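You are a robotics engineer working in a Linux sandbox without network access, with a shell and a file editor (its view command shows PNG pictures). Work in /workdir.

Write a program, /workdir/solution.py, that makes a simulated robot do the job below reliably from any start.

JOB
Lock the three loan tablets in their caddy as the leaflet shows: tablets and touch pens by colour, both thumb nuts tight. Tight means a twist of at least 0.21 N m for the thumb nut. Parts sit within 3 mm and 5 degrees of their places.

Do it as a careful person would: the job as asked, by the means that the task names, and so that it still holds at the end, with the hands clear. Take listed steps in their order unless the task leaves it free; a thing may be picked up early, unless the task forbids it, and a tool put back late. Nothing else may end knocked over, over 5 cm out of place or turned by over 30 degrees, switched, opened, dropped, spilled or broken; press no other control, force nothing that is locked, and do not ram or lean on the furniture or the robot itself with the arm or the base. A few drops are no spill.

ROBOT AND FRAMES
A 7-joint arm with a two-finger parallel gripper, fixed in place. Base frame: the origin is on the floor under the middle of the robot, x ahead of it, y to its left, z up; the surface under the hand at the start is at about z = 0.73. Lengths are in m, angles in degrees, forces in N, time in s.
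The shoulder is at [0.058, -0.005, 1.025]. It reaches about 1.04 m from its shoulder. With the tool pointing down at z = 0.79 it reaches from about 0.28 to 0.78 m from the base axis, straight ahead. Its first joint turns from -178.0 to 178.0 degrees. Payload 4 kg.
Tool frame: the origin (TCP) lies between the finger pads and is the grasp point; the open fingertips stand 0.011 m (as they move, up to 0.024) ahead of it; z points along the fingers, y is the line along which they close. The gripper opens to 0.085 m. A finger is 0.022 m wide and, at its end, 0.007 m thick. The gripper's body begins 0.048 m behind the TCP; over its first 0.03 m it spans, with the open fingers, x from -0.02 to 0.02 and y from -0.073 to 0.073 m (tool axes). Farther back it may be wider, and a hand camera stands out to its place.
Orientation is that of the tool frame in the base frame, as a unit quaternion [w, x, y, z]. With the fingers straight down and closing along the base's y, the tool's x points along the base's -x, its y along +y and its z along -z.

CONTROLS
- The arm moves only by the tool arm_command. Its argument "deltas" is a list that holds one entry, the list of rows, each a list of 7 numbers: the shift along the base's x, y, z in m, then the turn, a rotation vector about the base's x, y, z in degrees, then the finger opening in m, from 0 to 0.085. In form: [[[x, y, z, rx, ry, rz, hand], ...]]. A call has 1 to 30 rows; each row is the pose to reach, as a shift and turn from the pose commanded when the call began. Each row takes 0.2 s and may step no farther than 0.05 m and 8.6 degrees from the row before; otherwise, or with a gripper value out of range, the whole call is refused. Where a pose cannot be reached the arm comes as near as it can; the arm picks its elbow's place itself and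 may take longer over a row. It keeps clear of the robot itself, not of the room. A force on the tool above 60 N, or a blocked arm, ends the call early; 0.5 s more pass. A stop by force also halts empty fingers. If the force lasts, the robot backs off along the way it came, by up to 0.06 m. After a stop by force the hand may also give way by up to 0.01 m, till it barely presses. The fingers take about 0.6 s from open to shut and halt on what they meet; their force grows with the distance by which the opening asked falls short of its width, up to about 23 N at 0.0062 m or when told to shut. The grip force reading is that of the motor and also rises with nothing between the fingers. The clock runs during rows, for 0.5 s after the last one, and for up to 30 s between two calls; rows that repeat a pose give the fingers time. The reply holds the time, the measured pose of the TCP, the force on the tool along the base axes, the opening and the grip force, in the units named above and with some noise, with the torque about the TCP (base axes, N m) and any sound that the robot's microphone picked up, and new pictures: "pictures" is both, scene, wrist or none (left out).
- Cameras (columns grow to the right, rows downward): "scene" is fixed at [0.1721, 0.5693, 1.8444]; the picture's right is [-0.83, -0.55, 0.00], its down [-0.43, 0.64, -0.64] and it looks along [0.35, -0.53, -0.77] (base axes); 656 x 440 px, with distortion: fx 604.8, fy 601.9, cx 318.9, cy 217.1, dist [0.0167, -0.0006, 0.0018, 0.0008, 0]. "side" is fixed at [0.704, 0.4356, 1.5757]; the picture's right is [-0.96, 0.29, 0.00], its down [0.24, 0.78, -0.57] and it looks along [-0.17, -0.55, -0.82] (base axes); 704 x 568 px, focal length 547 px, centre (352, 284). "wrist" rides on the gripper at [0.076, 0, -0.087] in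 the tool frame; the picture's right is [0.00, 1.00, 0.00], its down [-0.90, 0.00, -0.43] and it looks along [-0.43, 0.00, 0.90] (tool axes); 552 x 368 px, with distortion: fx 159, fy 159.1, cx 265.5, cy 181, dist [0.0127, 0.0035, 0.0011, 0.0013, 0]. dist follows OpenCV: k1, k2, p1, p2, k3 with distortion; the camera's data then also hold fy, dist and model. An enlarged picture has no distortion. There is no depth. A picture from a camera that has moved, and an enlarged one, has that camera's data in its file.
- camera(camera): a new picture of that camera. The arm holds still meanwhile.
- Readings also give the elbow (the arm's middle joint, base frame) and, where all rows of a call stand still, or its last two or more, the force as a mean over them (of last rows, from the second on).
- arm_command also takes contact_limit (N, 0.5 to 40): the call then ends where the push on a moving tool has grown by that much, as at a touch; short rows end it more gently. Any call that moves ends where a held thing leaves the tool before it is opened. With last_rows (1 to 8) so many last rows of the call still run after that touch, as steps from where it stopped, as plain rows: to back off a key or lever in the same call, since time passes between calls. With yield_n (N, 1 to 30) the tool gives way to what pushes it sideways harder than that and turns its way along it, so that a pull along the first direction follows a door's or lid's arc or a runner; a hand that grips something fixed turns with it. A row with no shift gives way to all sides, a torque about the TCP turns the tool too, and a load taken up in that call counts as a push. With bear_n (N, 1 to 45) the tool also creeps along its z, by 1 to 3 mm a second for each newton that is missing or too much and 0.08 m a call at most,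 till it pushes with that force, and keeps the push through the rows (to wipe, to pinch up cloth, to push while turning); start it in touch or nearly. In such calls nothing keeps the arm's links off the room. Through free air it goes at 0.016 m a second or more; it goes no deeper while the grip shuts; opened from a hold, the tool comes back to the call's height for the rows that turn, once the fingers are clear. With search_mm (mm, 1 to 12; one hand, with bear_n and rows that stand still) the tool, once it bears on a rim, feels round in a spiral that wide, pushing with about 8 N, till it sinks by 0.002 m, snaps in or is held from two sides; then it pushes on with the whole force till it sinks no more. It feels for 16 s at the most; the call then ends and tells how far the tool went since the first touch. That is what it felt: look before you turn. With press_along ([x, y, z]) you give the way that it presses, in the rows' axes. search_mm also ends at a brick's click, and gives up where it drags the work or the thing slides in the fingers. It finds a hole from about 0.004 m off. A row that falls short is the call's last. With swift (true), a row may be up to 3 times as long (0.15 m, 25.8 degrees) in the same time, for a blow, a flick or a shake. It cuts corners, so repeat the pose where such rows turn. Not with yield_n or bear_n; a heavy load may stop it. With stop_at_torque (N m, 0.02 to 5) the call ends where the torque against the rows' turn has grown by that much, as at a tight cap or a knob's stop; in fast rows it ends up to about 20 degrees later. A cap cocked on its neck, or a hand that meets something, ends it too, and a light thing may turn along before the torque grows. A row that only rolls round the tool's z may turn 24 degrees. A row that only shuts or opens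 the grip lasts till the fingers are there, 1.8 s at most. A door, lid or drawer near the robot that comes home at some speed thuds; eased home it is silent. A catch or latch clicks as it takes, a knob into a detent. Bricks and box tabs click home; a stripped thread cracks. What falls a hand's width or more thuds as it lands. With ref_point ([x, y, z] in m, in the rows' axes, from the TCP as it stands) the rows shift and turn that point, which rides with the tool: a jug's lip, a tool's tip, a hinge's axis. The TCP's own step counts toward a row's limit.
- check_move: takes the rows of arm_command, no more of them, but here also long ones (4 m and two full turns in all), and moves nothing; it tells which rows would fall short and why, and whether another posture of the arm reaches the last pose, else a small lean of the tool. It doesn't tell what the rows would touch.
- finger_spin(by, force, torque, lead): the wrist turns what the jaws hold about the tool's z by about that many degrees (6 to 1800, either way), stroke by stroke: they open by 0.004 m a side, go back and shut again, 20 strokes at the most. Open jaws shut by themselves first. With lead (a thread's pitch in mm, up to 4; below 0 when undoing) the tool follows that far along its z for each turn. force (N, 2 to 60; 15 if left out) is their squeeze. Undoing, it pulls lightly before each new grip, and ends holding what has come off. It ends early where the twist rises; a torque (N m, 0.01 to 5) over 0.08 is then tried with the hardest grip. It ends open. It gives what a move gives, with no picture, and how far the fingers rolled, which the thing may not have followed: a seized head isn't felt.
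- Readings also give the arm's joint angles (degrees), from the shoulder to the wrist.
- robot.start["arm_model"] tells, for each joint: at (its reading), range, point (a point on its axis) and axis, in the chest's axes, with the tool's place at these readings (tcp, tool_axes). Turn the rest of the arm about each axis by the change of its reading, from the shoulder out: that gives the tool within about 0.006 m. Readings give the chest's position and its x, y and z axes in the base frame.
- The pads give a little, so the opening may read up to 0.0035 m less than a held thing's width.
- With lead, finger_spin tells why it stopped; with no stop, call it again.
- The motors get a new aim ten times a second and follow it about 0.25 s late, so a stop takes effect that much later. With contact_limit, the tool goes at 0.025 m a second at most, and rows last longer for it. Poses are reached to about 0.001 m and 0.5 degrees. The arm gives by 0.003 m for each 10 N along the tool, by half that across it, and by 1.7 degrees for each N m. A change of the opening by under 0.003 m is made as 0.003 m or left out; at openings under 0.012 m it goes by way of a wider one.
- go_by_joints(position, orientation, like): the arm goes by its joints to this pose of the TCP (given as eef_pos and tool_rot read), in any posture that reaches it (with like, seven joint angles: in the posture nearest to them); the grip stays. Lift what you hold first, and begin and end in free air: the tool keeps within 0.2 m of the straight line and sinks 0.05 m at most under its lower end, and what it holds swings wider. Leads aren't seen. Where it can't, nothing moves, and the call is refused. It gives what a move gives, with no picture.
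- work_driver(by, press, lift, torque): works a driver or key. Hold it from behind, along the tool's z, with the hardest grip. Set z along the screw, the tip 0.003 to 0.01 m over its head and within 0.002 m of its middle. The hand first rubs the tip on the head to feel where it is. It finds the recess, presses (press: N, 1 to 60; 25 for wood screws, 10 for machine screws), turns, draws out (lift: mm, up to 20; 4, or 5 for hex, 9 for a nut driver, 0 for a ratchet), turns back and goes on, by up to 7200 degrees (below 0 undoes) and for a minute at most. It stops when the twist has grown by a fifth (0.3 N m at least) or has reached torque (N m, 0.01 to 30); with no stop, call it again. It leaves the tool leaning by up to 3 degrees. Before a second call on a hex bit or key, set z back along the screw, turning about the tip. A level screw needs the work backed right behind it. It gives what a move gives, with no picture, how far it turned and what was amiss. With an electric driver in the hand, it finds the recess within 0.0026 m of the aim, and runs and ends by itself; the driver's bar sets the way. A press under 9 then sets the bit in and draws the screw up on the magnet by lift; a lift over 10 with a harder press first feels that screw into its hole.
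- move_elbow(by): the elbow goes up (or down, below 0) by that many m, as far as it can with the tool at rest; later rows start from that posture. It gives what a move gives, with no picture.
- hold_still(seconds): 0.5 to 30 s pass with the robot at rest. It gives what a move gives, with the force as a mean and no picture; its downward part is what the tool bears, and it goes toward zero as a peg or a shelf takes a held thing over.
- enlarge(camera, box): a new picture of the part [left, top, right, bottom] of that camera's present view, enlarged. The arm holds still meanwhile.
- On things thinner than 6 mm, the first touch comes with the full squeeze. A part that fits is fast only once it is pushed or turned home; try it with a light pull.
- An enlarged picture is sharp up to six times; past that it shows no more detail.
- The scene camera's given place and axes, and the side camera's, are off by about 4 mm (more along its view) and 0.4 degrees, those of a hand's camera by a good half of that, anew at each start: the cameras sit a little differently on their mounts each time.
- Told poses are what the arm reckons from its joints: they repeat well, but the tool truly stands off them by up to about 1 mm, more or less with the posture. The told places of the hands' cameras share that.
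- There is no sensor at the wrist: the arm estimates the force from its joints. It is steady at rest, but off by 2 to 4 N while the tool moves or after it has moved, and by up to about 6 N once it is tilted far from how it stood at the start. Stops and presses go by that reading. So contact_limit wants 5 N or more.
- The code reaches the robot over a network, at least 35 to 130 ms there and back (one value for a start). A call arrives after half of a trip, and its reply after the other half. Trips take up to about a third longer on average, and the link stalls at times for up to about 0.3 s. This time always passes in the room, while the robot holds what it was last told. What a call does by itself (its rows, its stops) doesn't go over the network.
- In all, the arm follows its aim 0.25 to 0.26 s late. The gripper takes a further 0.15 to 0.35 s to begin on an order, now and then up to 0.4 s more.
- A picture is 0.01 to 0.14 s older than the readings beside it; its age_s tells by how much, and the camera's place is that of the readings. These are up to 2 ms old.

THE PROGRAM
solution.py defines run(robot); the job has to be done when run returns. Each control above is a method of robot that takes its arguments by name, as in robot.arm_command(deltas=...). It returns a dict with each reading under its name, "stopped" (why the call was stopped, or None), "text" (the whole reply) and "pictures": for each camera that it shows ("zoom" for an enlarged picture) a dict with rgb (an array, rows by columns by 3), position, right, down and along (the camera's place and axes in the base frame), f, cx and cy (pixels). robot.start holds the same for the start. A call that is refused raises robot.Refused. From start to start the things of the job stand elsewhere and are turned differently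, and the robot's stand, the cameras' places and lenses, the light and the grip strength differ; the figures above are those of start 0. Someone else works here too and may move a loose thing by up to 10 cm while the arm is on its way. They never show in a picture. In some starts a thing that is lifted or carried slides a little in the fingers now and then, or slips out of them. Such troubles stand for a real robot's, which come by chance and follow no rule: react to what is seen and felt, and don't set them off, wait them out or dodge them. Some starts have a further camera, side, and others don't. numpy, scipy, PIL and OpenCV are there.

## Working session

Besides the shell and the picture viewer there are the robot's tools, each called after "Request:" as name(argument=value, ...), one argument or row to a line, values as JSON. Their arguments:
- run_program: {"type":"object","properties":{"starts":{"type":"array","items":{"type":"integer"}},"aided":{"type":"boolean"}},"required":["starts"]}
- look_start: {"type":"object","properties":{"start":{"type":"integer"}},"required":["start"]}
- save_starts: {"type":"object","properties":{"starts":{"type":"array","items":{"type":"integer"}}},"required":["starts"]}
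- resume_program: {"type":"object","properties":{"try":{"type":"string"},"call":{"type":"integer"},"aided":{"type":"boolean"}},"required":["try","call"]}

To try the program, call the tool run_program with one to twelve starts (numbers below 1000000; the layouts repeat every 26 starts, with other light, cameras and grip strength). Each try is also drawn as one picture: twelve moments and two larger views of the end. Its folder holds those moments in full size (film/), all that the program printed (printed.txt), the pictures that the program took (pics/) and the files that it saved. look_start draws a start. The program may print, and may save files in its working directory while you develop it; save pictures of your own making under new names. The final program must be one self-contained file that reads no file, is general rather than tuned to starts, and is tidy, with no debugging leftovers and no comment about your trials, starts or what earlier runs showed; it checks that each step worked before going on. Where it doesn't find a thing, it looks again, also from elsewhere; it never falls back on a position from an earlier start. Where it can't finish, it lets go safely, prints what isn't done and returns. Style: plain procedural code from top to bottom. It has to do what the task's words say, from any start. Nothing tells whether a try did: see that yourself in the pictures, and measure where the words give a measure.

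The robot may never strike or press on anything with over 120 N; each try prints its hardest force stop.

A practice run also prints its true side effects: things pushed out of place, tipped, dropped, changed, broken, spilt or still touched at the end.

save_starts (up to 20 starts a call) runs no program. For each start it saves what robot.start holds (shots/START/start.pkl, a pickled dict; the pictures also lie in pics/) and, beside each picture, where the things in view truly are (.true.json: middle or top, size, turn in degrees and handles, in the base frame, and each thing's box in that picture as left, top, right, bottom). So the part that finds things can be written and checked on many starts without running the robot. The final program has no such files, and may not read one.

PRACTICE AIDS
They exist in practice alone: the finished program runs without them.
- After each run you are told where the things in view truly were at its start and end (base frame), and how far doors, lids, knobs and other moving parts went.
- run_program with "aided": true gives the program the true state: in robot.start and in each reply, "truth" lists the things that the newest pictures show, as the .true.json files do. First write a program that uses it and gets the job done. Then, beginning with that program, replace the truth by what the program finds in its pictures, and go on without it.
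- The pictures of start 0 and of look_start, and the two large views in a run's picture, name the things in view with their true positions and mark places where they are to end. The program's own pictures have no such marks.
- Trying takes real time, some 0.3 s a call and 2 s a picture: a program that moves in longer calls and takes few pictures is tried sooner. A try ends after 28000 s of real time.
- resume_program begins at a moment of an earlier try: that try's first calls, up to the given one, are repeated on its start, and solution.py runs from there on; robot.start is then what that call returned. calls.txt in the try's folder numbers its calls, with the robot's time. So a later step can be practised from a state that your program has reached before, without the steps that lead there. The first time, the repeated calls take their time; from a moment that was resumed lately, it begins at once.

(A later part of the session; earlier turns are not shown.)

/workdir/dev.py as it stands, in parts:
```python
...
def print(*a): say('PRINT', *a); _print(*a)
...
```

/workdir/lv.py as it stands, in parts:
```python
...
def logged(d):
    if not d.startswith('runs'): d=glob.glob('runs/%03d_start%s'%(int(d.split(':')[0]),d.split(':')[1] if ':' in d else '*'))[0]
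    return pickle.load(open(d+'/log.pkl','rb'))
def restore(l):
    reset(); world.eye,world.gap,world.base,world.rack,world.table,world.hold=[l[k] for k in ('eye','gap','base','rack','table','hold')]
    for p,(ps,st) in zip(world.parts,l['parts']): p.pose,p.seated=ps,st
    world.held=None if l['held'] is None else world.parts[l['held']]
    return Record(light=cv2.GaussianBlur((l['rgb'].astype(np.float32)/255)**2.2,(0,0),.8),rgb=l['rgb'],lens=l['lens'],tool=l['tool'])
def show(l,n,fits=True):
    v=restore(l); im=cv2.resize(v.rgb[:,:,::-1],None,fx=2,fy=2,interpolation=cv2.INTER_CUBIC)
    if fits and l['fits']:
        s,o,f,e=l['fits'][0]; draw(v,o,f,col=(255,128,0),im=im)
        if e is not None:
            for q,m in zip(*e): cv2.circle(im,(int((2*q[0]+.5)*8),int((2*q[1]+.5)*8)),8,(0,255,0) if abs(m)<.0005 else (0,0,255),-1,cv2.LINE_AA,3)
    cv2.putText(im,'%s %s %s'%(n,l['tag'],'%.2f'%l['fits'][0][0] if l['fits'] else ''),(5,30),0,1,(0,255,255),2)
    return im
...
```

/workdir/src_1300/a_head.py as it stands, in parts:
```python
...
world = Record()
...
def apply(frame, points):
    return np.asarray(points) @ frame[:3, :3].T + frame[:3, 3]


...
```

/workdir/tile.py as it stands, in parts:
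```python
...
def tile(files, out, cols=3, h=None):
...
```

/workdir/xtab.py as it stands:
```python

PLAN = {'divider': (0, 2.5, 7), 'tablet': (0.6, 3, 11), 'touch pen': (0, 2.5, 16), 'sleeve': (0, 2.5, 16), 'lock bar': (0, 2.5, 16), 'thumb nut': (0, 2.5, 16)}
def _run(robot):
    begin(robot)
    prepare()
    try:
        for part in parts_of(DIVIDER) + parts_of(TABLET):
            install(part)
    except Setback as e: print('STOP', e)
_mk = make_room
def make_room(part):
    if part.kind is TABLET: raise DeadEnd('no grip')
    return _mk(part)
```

Request:
run_program(
  starts=[0,1,2,5,6,8,10,13,15,18],
  aided=true,
)

```text
start 0: the program ran to its end; ended at 1137 s after 458 calls; force stops 0; side effects: none; picture: runs/066_start0/film.png
truly, at the start (base frame, m): caddy base middle [0.627, -0.327, 0.815], turned -90.0 degrees; loan tablet middle [0.605, -0.017, 0.803], turned -90.0 degrees; loan tablet middle [0.605, 0.015, 0.803], turned -90.0 degrees; loan tablet middle [0.605, 0.048, 0.803], turned -90.0 degrees; divider middle [0.605, 0.08, 0.776], turned -90.0 degrees; divider middle [0.605, 0.107, 0.776], turned -90.0 degrees; divider middle [0.605, 0.134, 0.776], turned -90.0 degrees; divider middle [0.605, 0.161, 0.776], turned -90.0 degrees; touch pen middle [0.63, 0.22, 0.789], turned -90.0 degrees; touch pen middle [0.67, 0.22, 0.789], turned -90.0 degrees; touch pen middle [0.71, 0.22, 0.789], turned -90.0 degrees; lock bar middle [0.652, -0.162, 0.736], turned 9.0 degrees; spacer sleeve middle [0.744, 0.222, 0.748], turned 137.0 degrees; spacer sleeve middle [0.739, 0.18, 0.748], turned -32.0 degrees; thumb nut middle [0.429, -0.193, 0.737], turned 105.0 degrees; thumb nut middle [0.445, -0.104, 0.737], turned -85.0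 degrees
truly, at the end (base frame, m): caddy base middle [0.628, -0.327, 0.815], turned -90.0 degrees; loan tablet middle [0.641, -0.327, 0.805], turned -90.0 degrees; loan tablet middle [0.589, 0.073, 0.762], turned 86.0 degrees; loan tablet middle [0.642, -0.287, 0.805], turned -90.0 degrees; divider middle [0.642, -0.307, 0.778], turned -90.0 degrees; divider middle [0.642, -0.347, 0.778], turned -90.0 degrees; divider middle [0.641, -0.267, 0.778], turned -90.0 degrees; divider middle [0.642, -0.388, 0.779], turned -90.0 degrees; touch pen middle [0.63, 0.22, 0.789], turned -90.0 degrees; touch pen middle [0.67, 0.22, 0.789], turned -90.0 degrees; touch pen middle [0.71, 0.22, 0.789], turned -90.0 degrees; lock bar middle [0.652, -0.162, 0.736], turned 9.0 degrees; spacer sleeve middle [0.744, 0.222, 0.748], turned 137.0 degrees; spacer sleeve middle [0.739, 0.18, 0.748], turned -32.0 degrees; thumb nut middle [0.429, -0.193, 0.737], turned 105.0 degrees; thumb nut middle [0.445, -0.104, 0.737], turned -85.0 degrees
FALL teal tablet idx 5 call 163 t 8.9
teal tablet: the arm was stopped on its way (the held thing left the tool)
FALL yellow tablet idx 6 call 261 t 10.7
yellow tablet: the arm was stopped on its way (the held thing left the tool)
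yellow tablet: it was not found
yellow tablet: it was not found
STOP yellow tablet: it was not found

start 1: the program ran to its end; ended at 885 s after 347 calls; force stops 0; side effects: none; picture: runs/066_start1/film.png
truly, at the start (base frame, m): caddy base middle [0.621, -0.505, 0.815], turned -97.0 degrees; loan tablet middle [0.605, -0.217, 0.803], turned -90.0 degrees; loan tablet middle [0.605, -0.185, 0.803], turned -90.0 degrees; loan tablet middle [0.605, -0.152, 0.803], turned -90.0 degrees; divider middle [0.605, -0.12, 0.776], turned -90.0 degrees; divider middle [0.605, -0.093, 0.776], turned -90.0 degrees; divider middle [0.605, -0.066, 0.776], turned -90.0 degrees; divider middle [0.605, -0.039, 0.776], turned -90.0 degrees; touch pen middle [0.63, 0.02, 0.789], turned -90.0 degrees; touch pen middle [0.67, 0.02, 0.789], turned -90.0 degrees; touch pen middle [0.71, 0.02, 0.789], turned -90.0 degrees; lock bar middle [0.6, -0.359, 0.736], turned 0.0 degrees; spacer sleeve middle [0.755, -0.121, 0.748], turned -16.0 degrees; spacer sleeve middle [0.397, -0.068, 0.748], turned 136.0 degrees; thumb nut middle [0.339, -0.388, 0.737], turned -131.0 degrees; thumb nut middle [0.519, -0.293, 0.737], turned -78.0 degrees
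truly, at the end (base frame, m): caddy base middle [0.621, -0.505, 0.815], turned -97.0 degrees; loan tablet middle [0.669, -0.308, 0.743], turned 79.0 degrees; loan tablet middle [0.605, -0.185, 0.803], turned -90.0 degrees; loan tablet middle [0.639, -0.467, 0.805], turned -97.0 degrees; divider middle [0.637, -0.487, 0.778], turned -97.0 degrees; divider middle [0.632, -0.527, 0.778], turned -97.0 degrees; divider middle [0.641, -0.447, 0.778], turned -97.0 degrees; divider middle [0.628, -0.567, 0.778], turned -97.0 degrees; touch pen middle [0.63, 0.02, 0.789], turned -90.0 degrees; touch pen middle [0.67, 0.02, 0.789], turned -90.0 degrees; touch pen middle [0.71, 0.02, 0.789], turned -90.0 degrees; lock bar middle [0.602, -0.337, 0.736], turned -11.0 degrees; spacer sleeve middle [0.755, -0.121, 0.748], turned -16.0 degrees; spacer sleeve middle [0.397, -0.068, 0.748], turned 136.0 degrees; thumb nut middle [0.339, -0.388, 0.737], turned -131.0 degrees; thumb nut middle [0.519, -0.293, 0.737], turned -78.0 degrees
FALL pink tablet idx 4 call 130 t 7.7
pink tablet: the arm was stopped on its way (the held thing left the tool)
FALL teal tablet idx 5 call 180 t 12.1
teal tablet: the arm was stopped on its way (the held thing left the tool)
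teal tablet: it was not found
teal tablet: it was not found
STOP teal tablet: it was not found

start 2: the program ran to its end; ended at 952 s after 367 calls; force stops 0; side effects: none; picture: runs/066_start2/film.png
truly, at the start (base frame, m): caddy base middle [0.606, -0.114, 0.815], turned -88.0 degrees; loan tablet middle [0.605, 0.183, 0.803], turned -90.0 degrees; loan tablet middle [0.605, 0.215, 0.803], turned -90.0 degrees; loan tablet middle [0.605, 0.248, 0.803], turned -90.0 degrees; divider middle [0.605, 0.28, 0.776], turned -90.0 degrees; divider middle [0.605, 0.307, 0.776], turned -90.0 degrees; divider middle [0.605, 0.334, 0.776], turned -90.0 degrees; divider middle [0.605, 0.361, 0.776], turned -90.0 degrees; touch pen middle [0.63, 0.42, 0.789], turned -90.0 degrees; touch pen middle [0.67, 0.42, 0.789], turned -90.0 degrees; touch pen middle [0.71, 0.42, 0.789], turned -90.0 degrees; lock bar middle [0.659, 0.066, 0.736], turned 172.0 degrees; spacer sleeve middle [0.565, 0.413, 0.748], turned -84.0 degrees; spacer sleeve middle [0.463, 0.388, 0.748], turned 166.0 degrees; thumb nut middle [0.302, 0.068, 0.737], turned 4.0 degrees; thumb nut middle [0.433, 0.052, 0.737], turned -160.0 degrees
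truly, at the end (base frame, m): caddy base middle [0.604, -0.114, 0.815], turned -87.0 degrees; loan tablet middle [0.618, -0.114, 0.805], turned -87.0 degrees; loan tablet middle [0.653, 0.148, 0.759], turned -90.0 degrees; loan tablet middle [0.616, -0.074, 0.805], turned -87.0 degrees; divider middle [0.617, -0.095, 0.779], turned -87.0 degrees; divider middle [0.619, -0.133, 0.778], turned -87.0 degrees; divider middle [0.615, -0.054, 0.778], turned -87.0 degrees; divider middle [0.621, -0.173, 0.778], turned -87.0 degrees; touch pen middle [0.63, 0.42, 0.789], turned -90.0 degrees; touch pen middle [0.67, 0.42, 0.789], turned -90.0 degrees; touch pen middle [0.71, 0.42, 0.789], turned -90.0 degrees; lock bar middle [0.659, 0.066, 0.736], turned 172.0 degrees; spacer sleeve middle [0.565, 0.413, 0.748], turned -84.0 degrees; spacer sleeve middle [0.463, 0.388, 0.748], turned 166.0 degrees; thumb nut middle [0.302, 0.068, 0.737], turned 4.0 degrees; thumb nut middle [0.433, 0.052, 0.737], turned -160.0 degrees
FALL pink tablet idx 4 call 144 t 10.3
pink tablet: the arm was stopped on its way (the held thing left the tool)
FALL yellow tablet idx 6 call 218 t 11.1
yellow tablet: the arm was stopped on its way (the held thing left the tool)
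yellow tablet: it was not found
yellow tablet: it was not found
STOP yellow tablet: it was not found

start 5: the program ran to its end; ended at 471 s after 189 calls; force stops 0; side effects: none; picture: runs/066_start5/film.png
truly, at the start (base frame, m): caddy base middle [0.67, -0.181, 0.815], turned -96.0 degrees; loan tablet middle [0.655, 0.133, 0.803], turned -90.0 degrees; loan tablet middle [0.655, 0.165, 0.803], turned -90.0 degrees; loan tablet middle [0.655, 0.198, 0.803], turned -90.0 degrees; divider middle [0.655, 0.23, 0.776], turned -90.0 degrees; divider middle [0.655, 0.257, 0.776], turned -90.0 degrees; divider middle [0.655, 0.284, 0.776], turned -90.0 degrees; divider middle [0.655, 0.311, 0.776], turned -90.0 degrees; touch pen middle [0.68, 0.37, 0.789], turned -90.0 degrees; touch pen middle [0.72, 0.37, 0.789], turned -90.0 degrees; touch pen middle [0.76, 0.37, 0.789], turned -90.0 degrees; lock bar middle [0.634, -0.015, 0.736], turned 6.0 degrees; spacer sleeve middle [0.419, 0.176, 0.748], turned 153.0 degrees; spacer sleeve middle [0.469, 0.157, 0.748], turned 76.0 degrees; thumb nut middle [0.542, 0.07, 0.737], turned -138.0 degrees; thumb nut middle [0.616, 0.091, 0.737], turned -73.0 degrees
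truly, at the end (base frame, m): caddy base middle [0.67, -0.181, 0.815], turned -96.0 degrees; loan tablet middle [0.684, -0.182, 0.805], turned -96.0 degrees; loan tablet middle [0.68, -0.221, 0.805], turned -96.0 degrees; loan tablet middle [0.688, -0.142, 0.805], turned -96.0 degrees; divider middle [0.686, -0.162, 0.778], turned -96.0 degrees; divider middle [0.682, -0.202, 0.778], turned -96.0 degrees; divider middle [0.691, -0.122, 0.778], turned -96.0 degrees; divider middle [0.679, -0.242, 0.778], turned -96.0 degrees; touch pen middle [0.68, 0.37, 0.789], turned -90.0 degrees; touch pen middle [0.72, 0.37, 0.789], turned -90.0 degrees; touch pen middle [0.76, 0.37, 0.789], turned -90.0 degrees; lock bar middle [0.634, -0.015, 0.736], turned 6.0 degrees; spacer sleeve middle [0.419, 0.176, 0.748], turned 153.0 degrees; spacer sleeve middle [0.469, 0.157, 0.748], turned 76.0 degrees; thumb nut middle [0.542, 0.07, 0.737], turned -138.0 degrees; thumb nut middle [0.616, 0.091, 0.737], turned -73.0 degrees

start 6: the program ran to its end; ended at 938 s after 361 calls; force stops 0; side effects: none; picture: runs/066_start6/film.png
truly, at the start (base frame, m): caddy base middle [0.565, -0.172, 0.815], turned -92.0 degrees; loan tablet middle [0.605, 0.133, 0.803], turned -90.0 degrees; loan tablet middle [0.605, 0.165, 0.803], turned -90.0 degrees; loan tablet middle [0.605, 0.198, 0.803], turned -90.0 degrees; divider middle [0.605, 0.23, 0.776], turned -90.0 degrees; divider middle [0.605, 0.257, 0.776], turned -90.0 degrees; divider middle [0.605, 0.284, 0.776], turned -90.0 degrees; divider middle [0.605, 0.311, 0.776], turned -90.0 degrees; touch pen middle [0.63, 0.37, 0.789], turned -90.0 degrees; touch pen middle [0.67, 0.37, 0.789], turned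 -90.0 degrees; touch pen middle [0.71, 0.37, 0.789], turned -90.0 degrees; lock bar middle [0.654, 0.028, 0.736], turned -20.0 degrees; spacer sleeve middle [0.743, 0.212, 0.748], turned 162.0 degrees; spacer sleeve middle [0.377, 0.19, 0.748], turned -103.0 degrees; thumb nut middle [0.418, 0.105, 0.737], turned -11.0 degrees; thumb nut middle [0.467, -0.011, 0.737], turned -33.0 degrees
truly, at the end (base frame, m): caddy base middle [0.562, -0.172, 0.815], turned -92.0 degrees; loan tablet middle [0.58, -0.189, 0.818], turned -92.0 degrees; loan tablet middle [0.605, 0.165, 0.803], turned -90.0 degrees; loan tablet middle [0.578, -0.133, 0.805], turned -92.0 degrees; divider middle [0.576, -0.151, 0.779], turned -92.0 degrees; divider middle [0.575, -0.194, 0.778], turned -92.0 degrees; divider middle [0.578, -0.112, 0.778], turned -92.0 degrees; divider middle [0.574, -0.232, 0.778], turned -92.0 degrees; touch pen middle [0.63, 0.37, 0.789], turned -90.0 degrees; touch pen middle [0.67, 0.37, 0.789], turned -90.0 degrees; touch pen middle [0.71, 0.37, 0.789], turned -90.0 degrees; lock bar middle [0.654, 0.028, 0.736], turned -20.0 degrees; spacer sleeve middle [0.743, 0.212, 0.748], turned 162.0 degrees; spacer sleeve middle [0.377, 0.19, 0.748], turned -103.0 degrees; thumb nut middle [0.418, 0.105, 0.737], turned -11.0 degrees; thumb nut middle [0.467, -0.011, 0.737], turned -33.0 degrees
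FALL pink tablet idx 4 call 159 t 7.4
pink tablet: the arm was stopped on its way (the held thing left the tool)
FALL teal tablet idx 5 call 209 t 13.2
teal tablet: the arm was stopped on its way (the held thing left the tool)
teal tablet: it was not found
teal tablet: it was not found
STOP teal tablet: it was not found

start 8: the program ran to its end; ended at 987 s after 427 calls; force stops 0; side effects: none; picture: runs/066_start8/film.png
truly, at the start (base frame, m): caddy base middle [0.649, -0.213, 0.815], turned -86.0 degrees; loan tablet middle [0.655, 0.083, 0.803], turned -90.0 degrees; loan tablet middle [0.655, 0.115, 0.803], turned -90.0 degrees; loan tablet middle [0.655, 0.148, 0.803], turned -90.0 degrees; divider middle [0.655, 0.18, 0.776], turned -90.0 degrees; divider middle [0.655, 0.207, 0.776], turned -90.0 degrees; divider middle [0.655, 0.234, 0.776], turned -90.0 degrees; divider middle [0.655, 0.261, 0.776], turned -90.0 degrees; touch pen middle [0.68, 0.32, 0.789], turned -90.0 degrees; touch pen middle [0.72, 0.32, 0.789], turned -90.0 degrees; touch pen middle [0.76, 0.32, 0.789], turned -90.0 degrees; lock bar middle [0.627, -0.049, 0.736], turned -6.0 degrees; spacer sleeve middle [0.452, 0.151, 0.748], turned -150.0 degrees; spacer sleeve middle [0.549, 0.311, 0.748], turned -166.0 degrees; thumb nut middle [0.538, 0.037, 0.737], turned 14.0 degrees; thumb nut middle [0.59, 0.031, 0.737], turned -87.0 degrees
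truly, at the end (base frame, m): caddy base middle [0.649, -0.213, 0.815], turned -86.0 degrees; loan tablet middle [0.655, 0.083, 0.803], turned -90.0 degrees; loan tablet middle [0.655, 0.115, 0.803], turned -90.0 degrees; loan tablet middle [0.655, 0.221, 0.762], turned -4.0 degrees; divider middle [0.661, -0.192, 0.778], turned -86.0 degrees; divider middle [0.664, -0.232, 0.778], turned -86.0 degrees; divider middle [0.658, -0.154, 0.779], turned -86.0 degrees; divider middle [0.666, -0.272, 0.778], turned -86.0 degrees; touch pen middle [0.68, 0.32, 0.789], turned -90.0 degrees; touch pen middle [0.72, 0.32, 0.789], turned -90.0 degrees; touch pen middle [0.76, 0.32, 0.789], turned -90.0 degrees; lock bar middle [0.627, -0.049, 0.736], turned -6.0 degrees; spacer sleeve middle [0.452, 0.151, 0.748], turned -150.0 degrees; spacer sleeve middle [0.549, 0.311, 0.748], turned -166.0 degrees; thumb nut middle [0.538, 0.037, 0.737], turned 14.0 degrees; thumb nut middle [0.59, 0.031, 0.737], turned -87.0 degrees
FALL pink tablet idx 4 call 158 t 10.8
pink tablet: the arm was stopped on its way (the held thing left the tool)
pink tablet: it was not found
pink tablet: it was not found
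STOP pink tablet: it was not found

start 10: the program ran to its end; ended at 571 s after 237 calls; force stops 0; side effects: none; picture: runs/066_start10/film.png
truly, at the start (base frame, m): caddy base middle [0.68, 0.251, 0.815], turned -66.0 degrees; loan tablet middle [0.511, 0.486, 0.803], turned -45.0 degrees; loan tablet middle [0.488, 0.509, 0.803], turned -45.0 degrees; loan tablet middle [0.465, 0.532, 0.803], turned -45.0 degrees; divider middle [0.442, 0.555, 0.776], turned -45.0 degrees; divider middle [0.423, 0.574, 0.776], turned -45.0 degrees; divider middle [0.404, 0.593, 0.776], turned -45.0 degrees; divider middle [0.385, 0.612, 0.776], turned -45.0 degrees; touch pen middle [0.361, 0.672, 0.789], turned -45.0 degrees; touch pen middle [0.389, 0.7, 0.789], turned -45.0 degrees; touch pen middle [0.417, 0.728, 0.789], turned -45.0 degrees; lock bar middle [0.585, 0.416, 0.736], turned 47.0 degrees; spacer sleeve middle [0.356, 0.399, 0.748], turned -151.0 degrees; spacer sleeve middle [0.327, 0.446, 0.748], turned 137.0 degrees; thumb nut middle [0.39, 0.244, 0.737], turned 142.0 degrees; thumb nut middle [0.513, 0.427, 0.737], turned 55.0 degrees
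truly, at the end (base frame, m): caddy base middle [0.679, 0.25, 0.815], turned -66.0 degrees; loan tablet middle [0.511, 0.486, 0.803], turned -45.0 degrees; loan tablet middle [0.487, 0.51, 0.803], turned -45.0 degrees; loan tablet middle [0.475, 0.524, 0.821], turned -45.0 degrees; divider middle [0.684, 0.275, 0.778], turned -66.0 degrees; divider middle [0.701, 0.237, 0.779], turned -66.0 degrees; divider middle [0.667, 0.311, 0.778], turned -66.0 degrees; divider middle [0.717, 0.202, 0.778], turned -66.0 degrees; touch pen middle [0.361, 0.672, 0.789], turned -45.0 degrees; touch pen middle [0.389, 0.7, 0.789], turned -45.0 degrees; touch pen middle [0.417, 0.728, 0.789], turned -45.0 degrees; lock bar middle [0.585, 0.416, 0.736], turned 47.0 degrees; spacer sleeve middle [0.356, 0.399, 0.748], turned -151.0 degrees; spacer sleeve middle [0.327, 0.446, 0.748], turned 137.0 degrees; thumb nut middle [0.39, 0.244, 0.737], turned 142.0 degrees; thumb nut middle [0.513, 0.427, 0.737], turned 55.0 degrees
FALL pink tablet idx 4 call 131 t 8.4
pink tablet: the arm was stopped on its way (the held thing left the tool)
pink tablet: no grip
pink tablet: no grip
STOP pink tablet: no grip

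start 13: the program ran to its end; ended at 792 s after 327 calls; force stops 0; side effects: none; picture: runs/066_start13/film.png
truly, at the start (base frame, m): caddy base middle [0.656, -0.109, 0.815], turned -91.0 degrees; loan tablet middle [0.655, 0.183, 0.803], turned -90.0 degrees; loan tablet middle [0.655, 0.215, 0.803], turned -90.0 degrees; loan tablet middle [0.655, 0.248, 0.803], turned -90.0 degrees; divider middle [0.655, 0.28, 0.776], turned -90.0 degrees; divider middle [0.655, 0.307, 0.776], turned -90.0 degrees; divider middle [0.655, 0.334, 0.776], turned -90.0 degrees; divider middle [0.655, 0.361, 0.776], turned -90.0 degrees; touch pen middle [0.68, 0.42, 0.789], turned -90.0 degrees; touch pen middle [0.72, 0.42, 0.789], turned -90.0 degrees; touch pen middle [0.76, 0.42, 0.789], turned -90.0 degrees; lock bar middle [0.703, 0.034, 0.736], turned 2.0 degrees; spacer sleeve middle [0.605, 0.416, 0.748], turned 63.0 degrees; spacer sleeve middle [0.614, 0.127, 0.748], turned -135.0 degrees; thumb nut middle [0.529, 0.126, 0.737], turned 39.0 degrees; thumb nut middle [0.536, 0.068, 0.737], turned -92.0 degrees
truly, at the end (base frame, m): caddy base middle [0.656, -0.109, 0.815], turned -91.0 degrees; loan tablet middle [0.655, 0.183, 0.803], turned -90.0 degrees; loan tablet middle [0.655, 0.214, 0.803], turned -90.0 degrees; loan tablet middle [0.655, 0.23, 0.826], turned -90.0 degrees; divider middle [0.67, -0.089, 0.778], turned -91.0 degrees; divider middle [0.67, -0.13, 0.778], turned -91.0 degrees; divider middle [0.67, -0.051, 0.779], turned -91.0 degrees; divider middle [0.669, -0.169, 0.778], turned -91.0 degrees; touch pen middle [0.68, 0.42, 0.789], turned -90.0 degrees; touch pen middle [0.72, 0.42, 0.789], turned -90.0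 degrees; touch pen middle [0.76, 0.42, 0.789], turned -90.0 degrees; lock bar middle [0.703, 0.034, 0.736], turned 2.0 degrees; spacer sleeve middle [0.605, 0.416, 0.748], turned 63.0 degrees; spacer sleeve middle [0.614, 0.127, 0.748], turned -135.0 degrees; thumb nut middle [0.529, 0.126, 0.737], turned 39.0 degrees; thumb nut middle [0.536, 0.068, 0.737], turned -92.0 degrees
FALL pink tablet idx 4 call 128 t 7.8
pink tablet: the arm was stopped on its way (the held thing left the tool)
pink tablet: it was not found
pink tablet: it was not found
STOP pink tablet: it was not found

start 15: the program ran to its end; ended at 556 s after 225 calls; force stops 0; side effects: none; picture: runs/066_start15/film.png
truly, at the start (base frame, m): caddy base middle [0.525, -0.494, 0.815], turned -99.0 degrees; loan tablet middle [0.605, -0.217, 0.803], turned -90.0 degrees; loan tablet middle [0.605, -0.185, 0.803], turned -90.0 degrees; loan tablet middle [0.605, -0.152, 0.803], turned -90.0 degrees; divider middle [0.605, -0.12, 0.776], turned -90.0 degrees; divider middle [0.605, -0.093, 0.776], turned -90.0 degrees; divider middle [0.605, -0.066, 0.776], turned -90.0 degrees; divider middle [0.605, -0.039, 0.776], turned -90.0 degrees; touch pen middle [0.63, 0.02, 0.789], turned -90.0 degrees; touch pen middle [0.67, 0.02, 0.789], turned -90.0 degrees; touch pen middle [0.71, 0.02, 0.789], turned -90.0 degrees; lock bar middle [0.459, -0.325, 0.736], turned 5.0 degrees; spacer sleeve middle [0.858, 0.036, 0.748], turned -175.0 degrees; spacer sleeve middle [0.36, -0.156, 0.748], turned 80.0 degrees; thumb nut middle [0.421, -0.237, 0.737], turned -68.0 degrees; thumb nut middle [0.62, -0.312, 0.737], turned -21.0 degrees
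truly, at the end (base frame, m): caddy base middle [0.525, -0.494, 0.815], turned -99.0 degrees; loan tablet middle [0.539, -0.496, 0.805], turned -99.0 degrees; loan tablet middle [0.532, -0.535, 0.805], turned -99.0 degrees; loan tablet middle [0.545, -0.457, 0.805], turned -99.0 degrees; divider middle [0.541, -0.476, 0.778], turned -99.0 degrees; divider middle [0.535, -0.516, 0.778], turned -99.0 degrees; divider middle [0.548, -0.437, 0.778], turned -99.0 degrees; divider middle [0.529, -0.555, 0.778], turned -99.0 degrees; touch pen middle [0.63, 0.02, 0.789], turned -90.0 degrees; touch pen middle [0.67, 0.02, 0.789], turned -90.0 degrees; touch pen middle [0.71, 0.02, 0.789], turned -90.0 degrees; lock bar middle [0.459, -0.325, 0.736], turned 5.0 degrees; spacer sleeve middle [0.858, 0.036, 0.748], turned -175.0 degrees; spacer sleeve middle [0.36, -0.156, 0.748], turned 80.0 degrees; thumb nut middle [0.421, -0.237, 0.737], turned -68.0 degrees; thumb nut middle [0.62, -0.312, 0.737], turned -21.0 degrees
FALL teal tablet idx 5 call 182 t 13.7
teal tablet: the arm was stopped on its way (the held thing left the tool)

start 18: the program ran to its end; ended at 1068 s after 449 calls; force stops 0; side effects: none; picture: runs/066_start18/film.png
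truly, at the start (base frame, m): caddy base middle [0.267, -0.657, 0.815], turned -130.0 degrees; loan tablet middle [0.487, -0.44, 0.803], turned -135.0 degrees; loan tablet middle [0.51, -0.417, 0.803], turned -135.0 degrees; loan tablet middle [0.532, -0.394, 0.803], turned -135.0 degrees; divider middle [0.555, -0.371, 0.776], turned -135.0 degrees; divider middle [0.574, -0.352, 0.776], turned -135.0 degrees; divider middle [0.594, -0.333, 0.776], turned -135.0 degrees; divider middle [0.613, -0.314, 0.776], turned -135.0 degrees; touch pen middle [0.672, -0.29, 0.789], turned -135.0 degrees; touch pen middle [0.7, -0.318, 0.789], turned -135.0 degrees; touch pen middle [0.728, -0.346, 0.789], turned -135.0 degrees; lock bar middle [0.332, -0.502, 0.736], turned -50.0 degrees; spacer sleeve middle [0.675, -0.476, 0.748], turned 174.0 degrees; spacer sleeve middle [0.768, -0.484, 0.748], turned -100.0 degrees; thumb nut middle [0.218, -0.335, 0.737], turned -102.0 degrees; thumb nut middle [0.445, -0.528, 0.737], turned -124.0 degrees
truly, at the end (base frame, m): caddy base middle [0.266, -0.654, 0.815], turned -131.0 degrees; loan tablet middle [0.276, -0.663, 0.805], turned -132.0 degrees; loan tablet middle [0.241, -0.71, 0.821], turned -131.0 degrees; loan tablet middle [0.303, -0.634, 0.805], turned -131.0 degrees; divider middle [0.29, -0.649, 0.778], turned -131.0 degrees; divider middle [0.264, -0.678, 0.779], turned -131.0 degrees; divider middle [0.315, -0.619, 0.779], turned -131.0 degrees; divider middle [0.236, -0.71, 0.779], turned -131.0 degrees; touch pen middle [0.672, -0.29, 0.789], turned -135.0 degrees; touch pen middle [0.7, -0.318, 0.789], turned -135.0 degrees; touch pen middle [0.728, -0.346, 0.789], turned -135.0 degrees; lock bar middle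 [0.332, -0.502, 0.736], turned -50.0 degrees; spacer sleeve middle [0.675, -0.476, 0.748], turned 174.0 degrees; spacer sleeve middle [0.768, -0.484, 0.748], turned -100.0 degrees; thumb nut middle [0.218, -0.335, 0.737], turned -102.0 degrees; thumb nut middle [0.445, -0.528, 0.737], turned -124.0 degrees
FALL pink tablet idx 4 call 147 t 11.2
pink tablet: the arm was stopped on its way (the held thing left the tool)
FALL teal tablet idx 5 call 252 t 7.9
teal tablet: the arm was stopped on its way (the held thing left the tool)
FALL yellow tablet idx 6 call 360 t 14.1
yellow tablet: the arm was stopped on its way (the held thing left the tool)
yellow tablet: no grip
yellow tablet: no grip
STOP yellow tablet: no grip
```

```bash
cd /workdir; python3 - <<'E'
from lv import *
ims=[]
for s in (0,8,1,2,6,13,10,18):
    L=logged('66:%d'%s)
    txt=open('runs/066_start%d/printed.txt'%s).read().split('\n'); f=[l for l in txt if l.startswith('FALL')][-1].split(); call=int(f[6]); idx=int(f[4])
    ks=[k for k,l in enumerate(L) if l['call']>call and 'search_stray' in l['tag']]
    T=L[ks[0]]['truth']; restore(L[ks[0]])
    print(s,idx,ks[0],[( (apply(inv(world.rack),t['centre'])*1000).astype(int).tolist(),t['tilt'],t['yaw']) for t in L[-1]['truth'] if t['name']=='loan tablet' and t['tilt']>1 or t['name']=='loan tablet' and t['centre'][2]>.81])
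    for k in ks[:1]: ims.append(show(L[k],'%d/%d'%(s,k),False))
tile(ims,'pics/t.png',4,330)
E
for s in 0 8 1 2 6 13 10 18; do echo $s; grep "stray" runs/066_start$s/dev.txt | tail -n 14 | head -n 4 | cut -c1-150; done
```

```text
0 6 66 [([-16, 57, 31], 90, 86.0)]
8 4 37 [([0, 104, 31], 90, -4.0)]
1 5 45 [([64, -124, 12], 96, 79.0)]
2 6 51 [([46, -67, 28], 83, -90.0)]
6 5 48 [([-25, -355, 87], 28, -92.0)]
13 4 33 [([0, -2, 72], 2, -90.0), ([0, 13, 95], 13, -90.0)]
10 4 35 [([0, 18, 90], 12, -45.0)]
18 6 115 [([18, -396, 90], 18, -131.0)]
0
 857.9    v98 spot stray [([50, 63, 83], 0.08), ([70, 50, 165], 0.04), ([28, 64, 211], 0.0)] cpu 4.7
 879.2    v102 spot stray [([49, 95, 82], 0.14), ([46, 93, 84], 0.14), ([60, 119, 70], 0.09)] cpu 6.6
 923.2    v109 spot stray [([89, 51, 12], 0.28), ([71, 30, 99], 0.17), ([74, 50, 86], 0.16)] cpu 5.4
 941.8    v113 stray tablet [86.8 57.2  7.7] axis [ -1.  -57.2   2.2] 0.25 0.14 TRUE [37.3 99.6  2.8] tilt 90
8
 755.4    v108 stray tablet [115.  102.6 -11.9] axis [ -3.2 -56.6   8.3] 0.14 0.12 TRUE [77.1 96.2 10.5] tilt 90
 767.5    v112 stray tablet [114.7 102.7  -1.9] axis [-2.7 56.7  8.1] 0.21 0.21 TRUE [-70.1  96.8  12.4] tilt 90
 781.5    v116 spot stray [([105, 152, 46], 0.25), ([87, 76, 73], 0.18), ([79, 118, 97], 0.15)] cpu 7.5
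 802.1    v120 stray tablet [ 96.  149.1  48.7] axis [ 20.4   7.7 -53. ] 0.14 0.13 TRUE [ 41.9  96.1 -24.5] tilt 90
1
 567.8    v61 spot stray [([201, -122, 112], 0.17), ([199, -110, 112], 0.16), ([206, -120, 110], 0.16)] cpu 4.8
 590.5    v65 spot stray [([-51, -68, 103], 0.1), ([-51, -67, 103], 0.1), ([-48, -100, 114], 0.1)] cpu 5.7
 614.0    v69 spot stray [([-7, 3, 76], 0.19), ([-29, -141, 116], 0.11), ([189, -141, 104], 0.06)] cpu 7.8
 634.0    v73 stray tablet [-6.   3.6 77. ] axis [ 0.7  4.4 57.1] 0.15 0.07 TRUE [-6.4  5.3 -4.6] tilt 0
2
 603.9    v59 spot stray [([137, -85, 130], 0.14), ([140, -76, 132], 0.13), ([147, -58, 126], 0.1)] cpu 9.1
 627.4    v63 spot stray [([-113, -124, 165], 0.04), ([-96, -196, 159], 0.03), ([88, -24, 122], 0.03)] cpu 6.5
 651.4    v67 spot stray [([202, -113, 115], 0.15), ([208, -46, 91], 0.11), ([178, -93, 134], 0.09)] cpu 6.7
 676.4    v71 spot stray [([151, -89, 133], 0.17), ([154, -84, 131], 0.16), ([176, -118, 126], 0.16)] cpu 8.5
6
 587.0    v56 spot stray [([-29, -340, 67], 0.17), ([-29, -339, 68], 0.17), ([-29, -340, 68], 0.17)] cpu 6.7
 608.3    v60 spot stray [([-21, -347, 55], 0.07), ([-68, -343, 116], 0.06), ([-68, -346, 119], 0.06)] cpu 6.6
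 634.8    v64 spot stray [([-5, -7, 74], 0.12), ([-21, -381, 45], 0.06), ([-22, -379, 52], 0.05)] cpu 7.3
 659.8    v68 spot stray [([-30, -332, 78], 0.09), ([-32, -330, 75], 0.09), ([-30, -333, 78], 0.09)] cpu 6.2
13
 511.0    v65 spot stray [([9, 3, 79], 0.15), ([1, 4, 79], 0.13), ([16, 104, 72], 0.04)] cpu 6.1
 532.8    v69 spot stray [([7, -94, 103], 0.02), ([15, -28, 52], 0.02), ([20, -184, 82], 0.02)] cpu 5.9
 555.8    v73 spot stray [([-36, 0, 133], 0.08), ([-4, 9, 72], 0.07), ([-3, 2, 74], 0.07)] cpu 6.4
 596.5    v80 spot stray [([-2, -6, 86], 0.19), ([0, -7, 85], 0.17), ([-1, -4, 85], 0.08)] cpu 5.7
10
 370.4    v35 spot stray [([16, -3, 67], 0.08), ([16, -3, 67], 0.08), ([18, -6, 62], 0.08)] cpu 7.8
 392.9    v39 spot stray [([16, -7, 72], 0.09), ([15, -3, 67], 0.08), ([11, 3, 58], 0.05)] cpu 7.3
 417.3    v43 spot stray [([-25, 59, 93], 0.04), ([-25, 47, 107], 0.02), ([-94, -127, 184], 0.02)] cpu 5.7
 439.4    v47 spot stray [([-3, -20, 61], 0.03), ([-1, -21, 51], 0.03), ([-26, -17, 96], 0.02)] cpu 8.6
18
 705.8    v87 spot stray [([22, -4, 92], 0.31), ([9, -3, 92], 0.3), ([7, -1, 92], 0.3)] cpu 10.2
 728.4    v91 stray tablet [24.2 -0.1 92.5] axis [-0.2  0.6 57.3] 0.53 0.42 TRUE [ 9.5 15.4  1.6] tilt 15
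 740.3    v95 stray tablet [15.8  0.  92.2] axis [-0.3  0.5 57.3] 0.54 0.42 TRUE [ 1.  15.5  1.9] tilt 15
 757.9    v99 spot stray [([16, -18, 93], 0.32), ([16, -17, 93], 0.32), ([11, 7, 80], 0.22)] cpu 7.8
```

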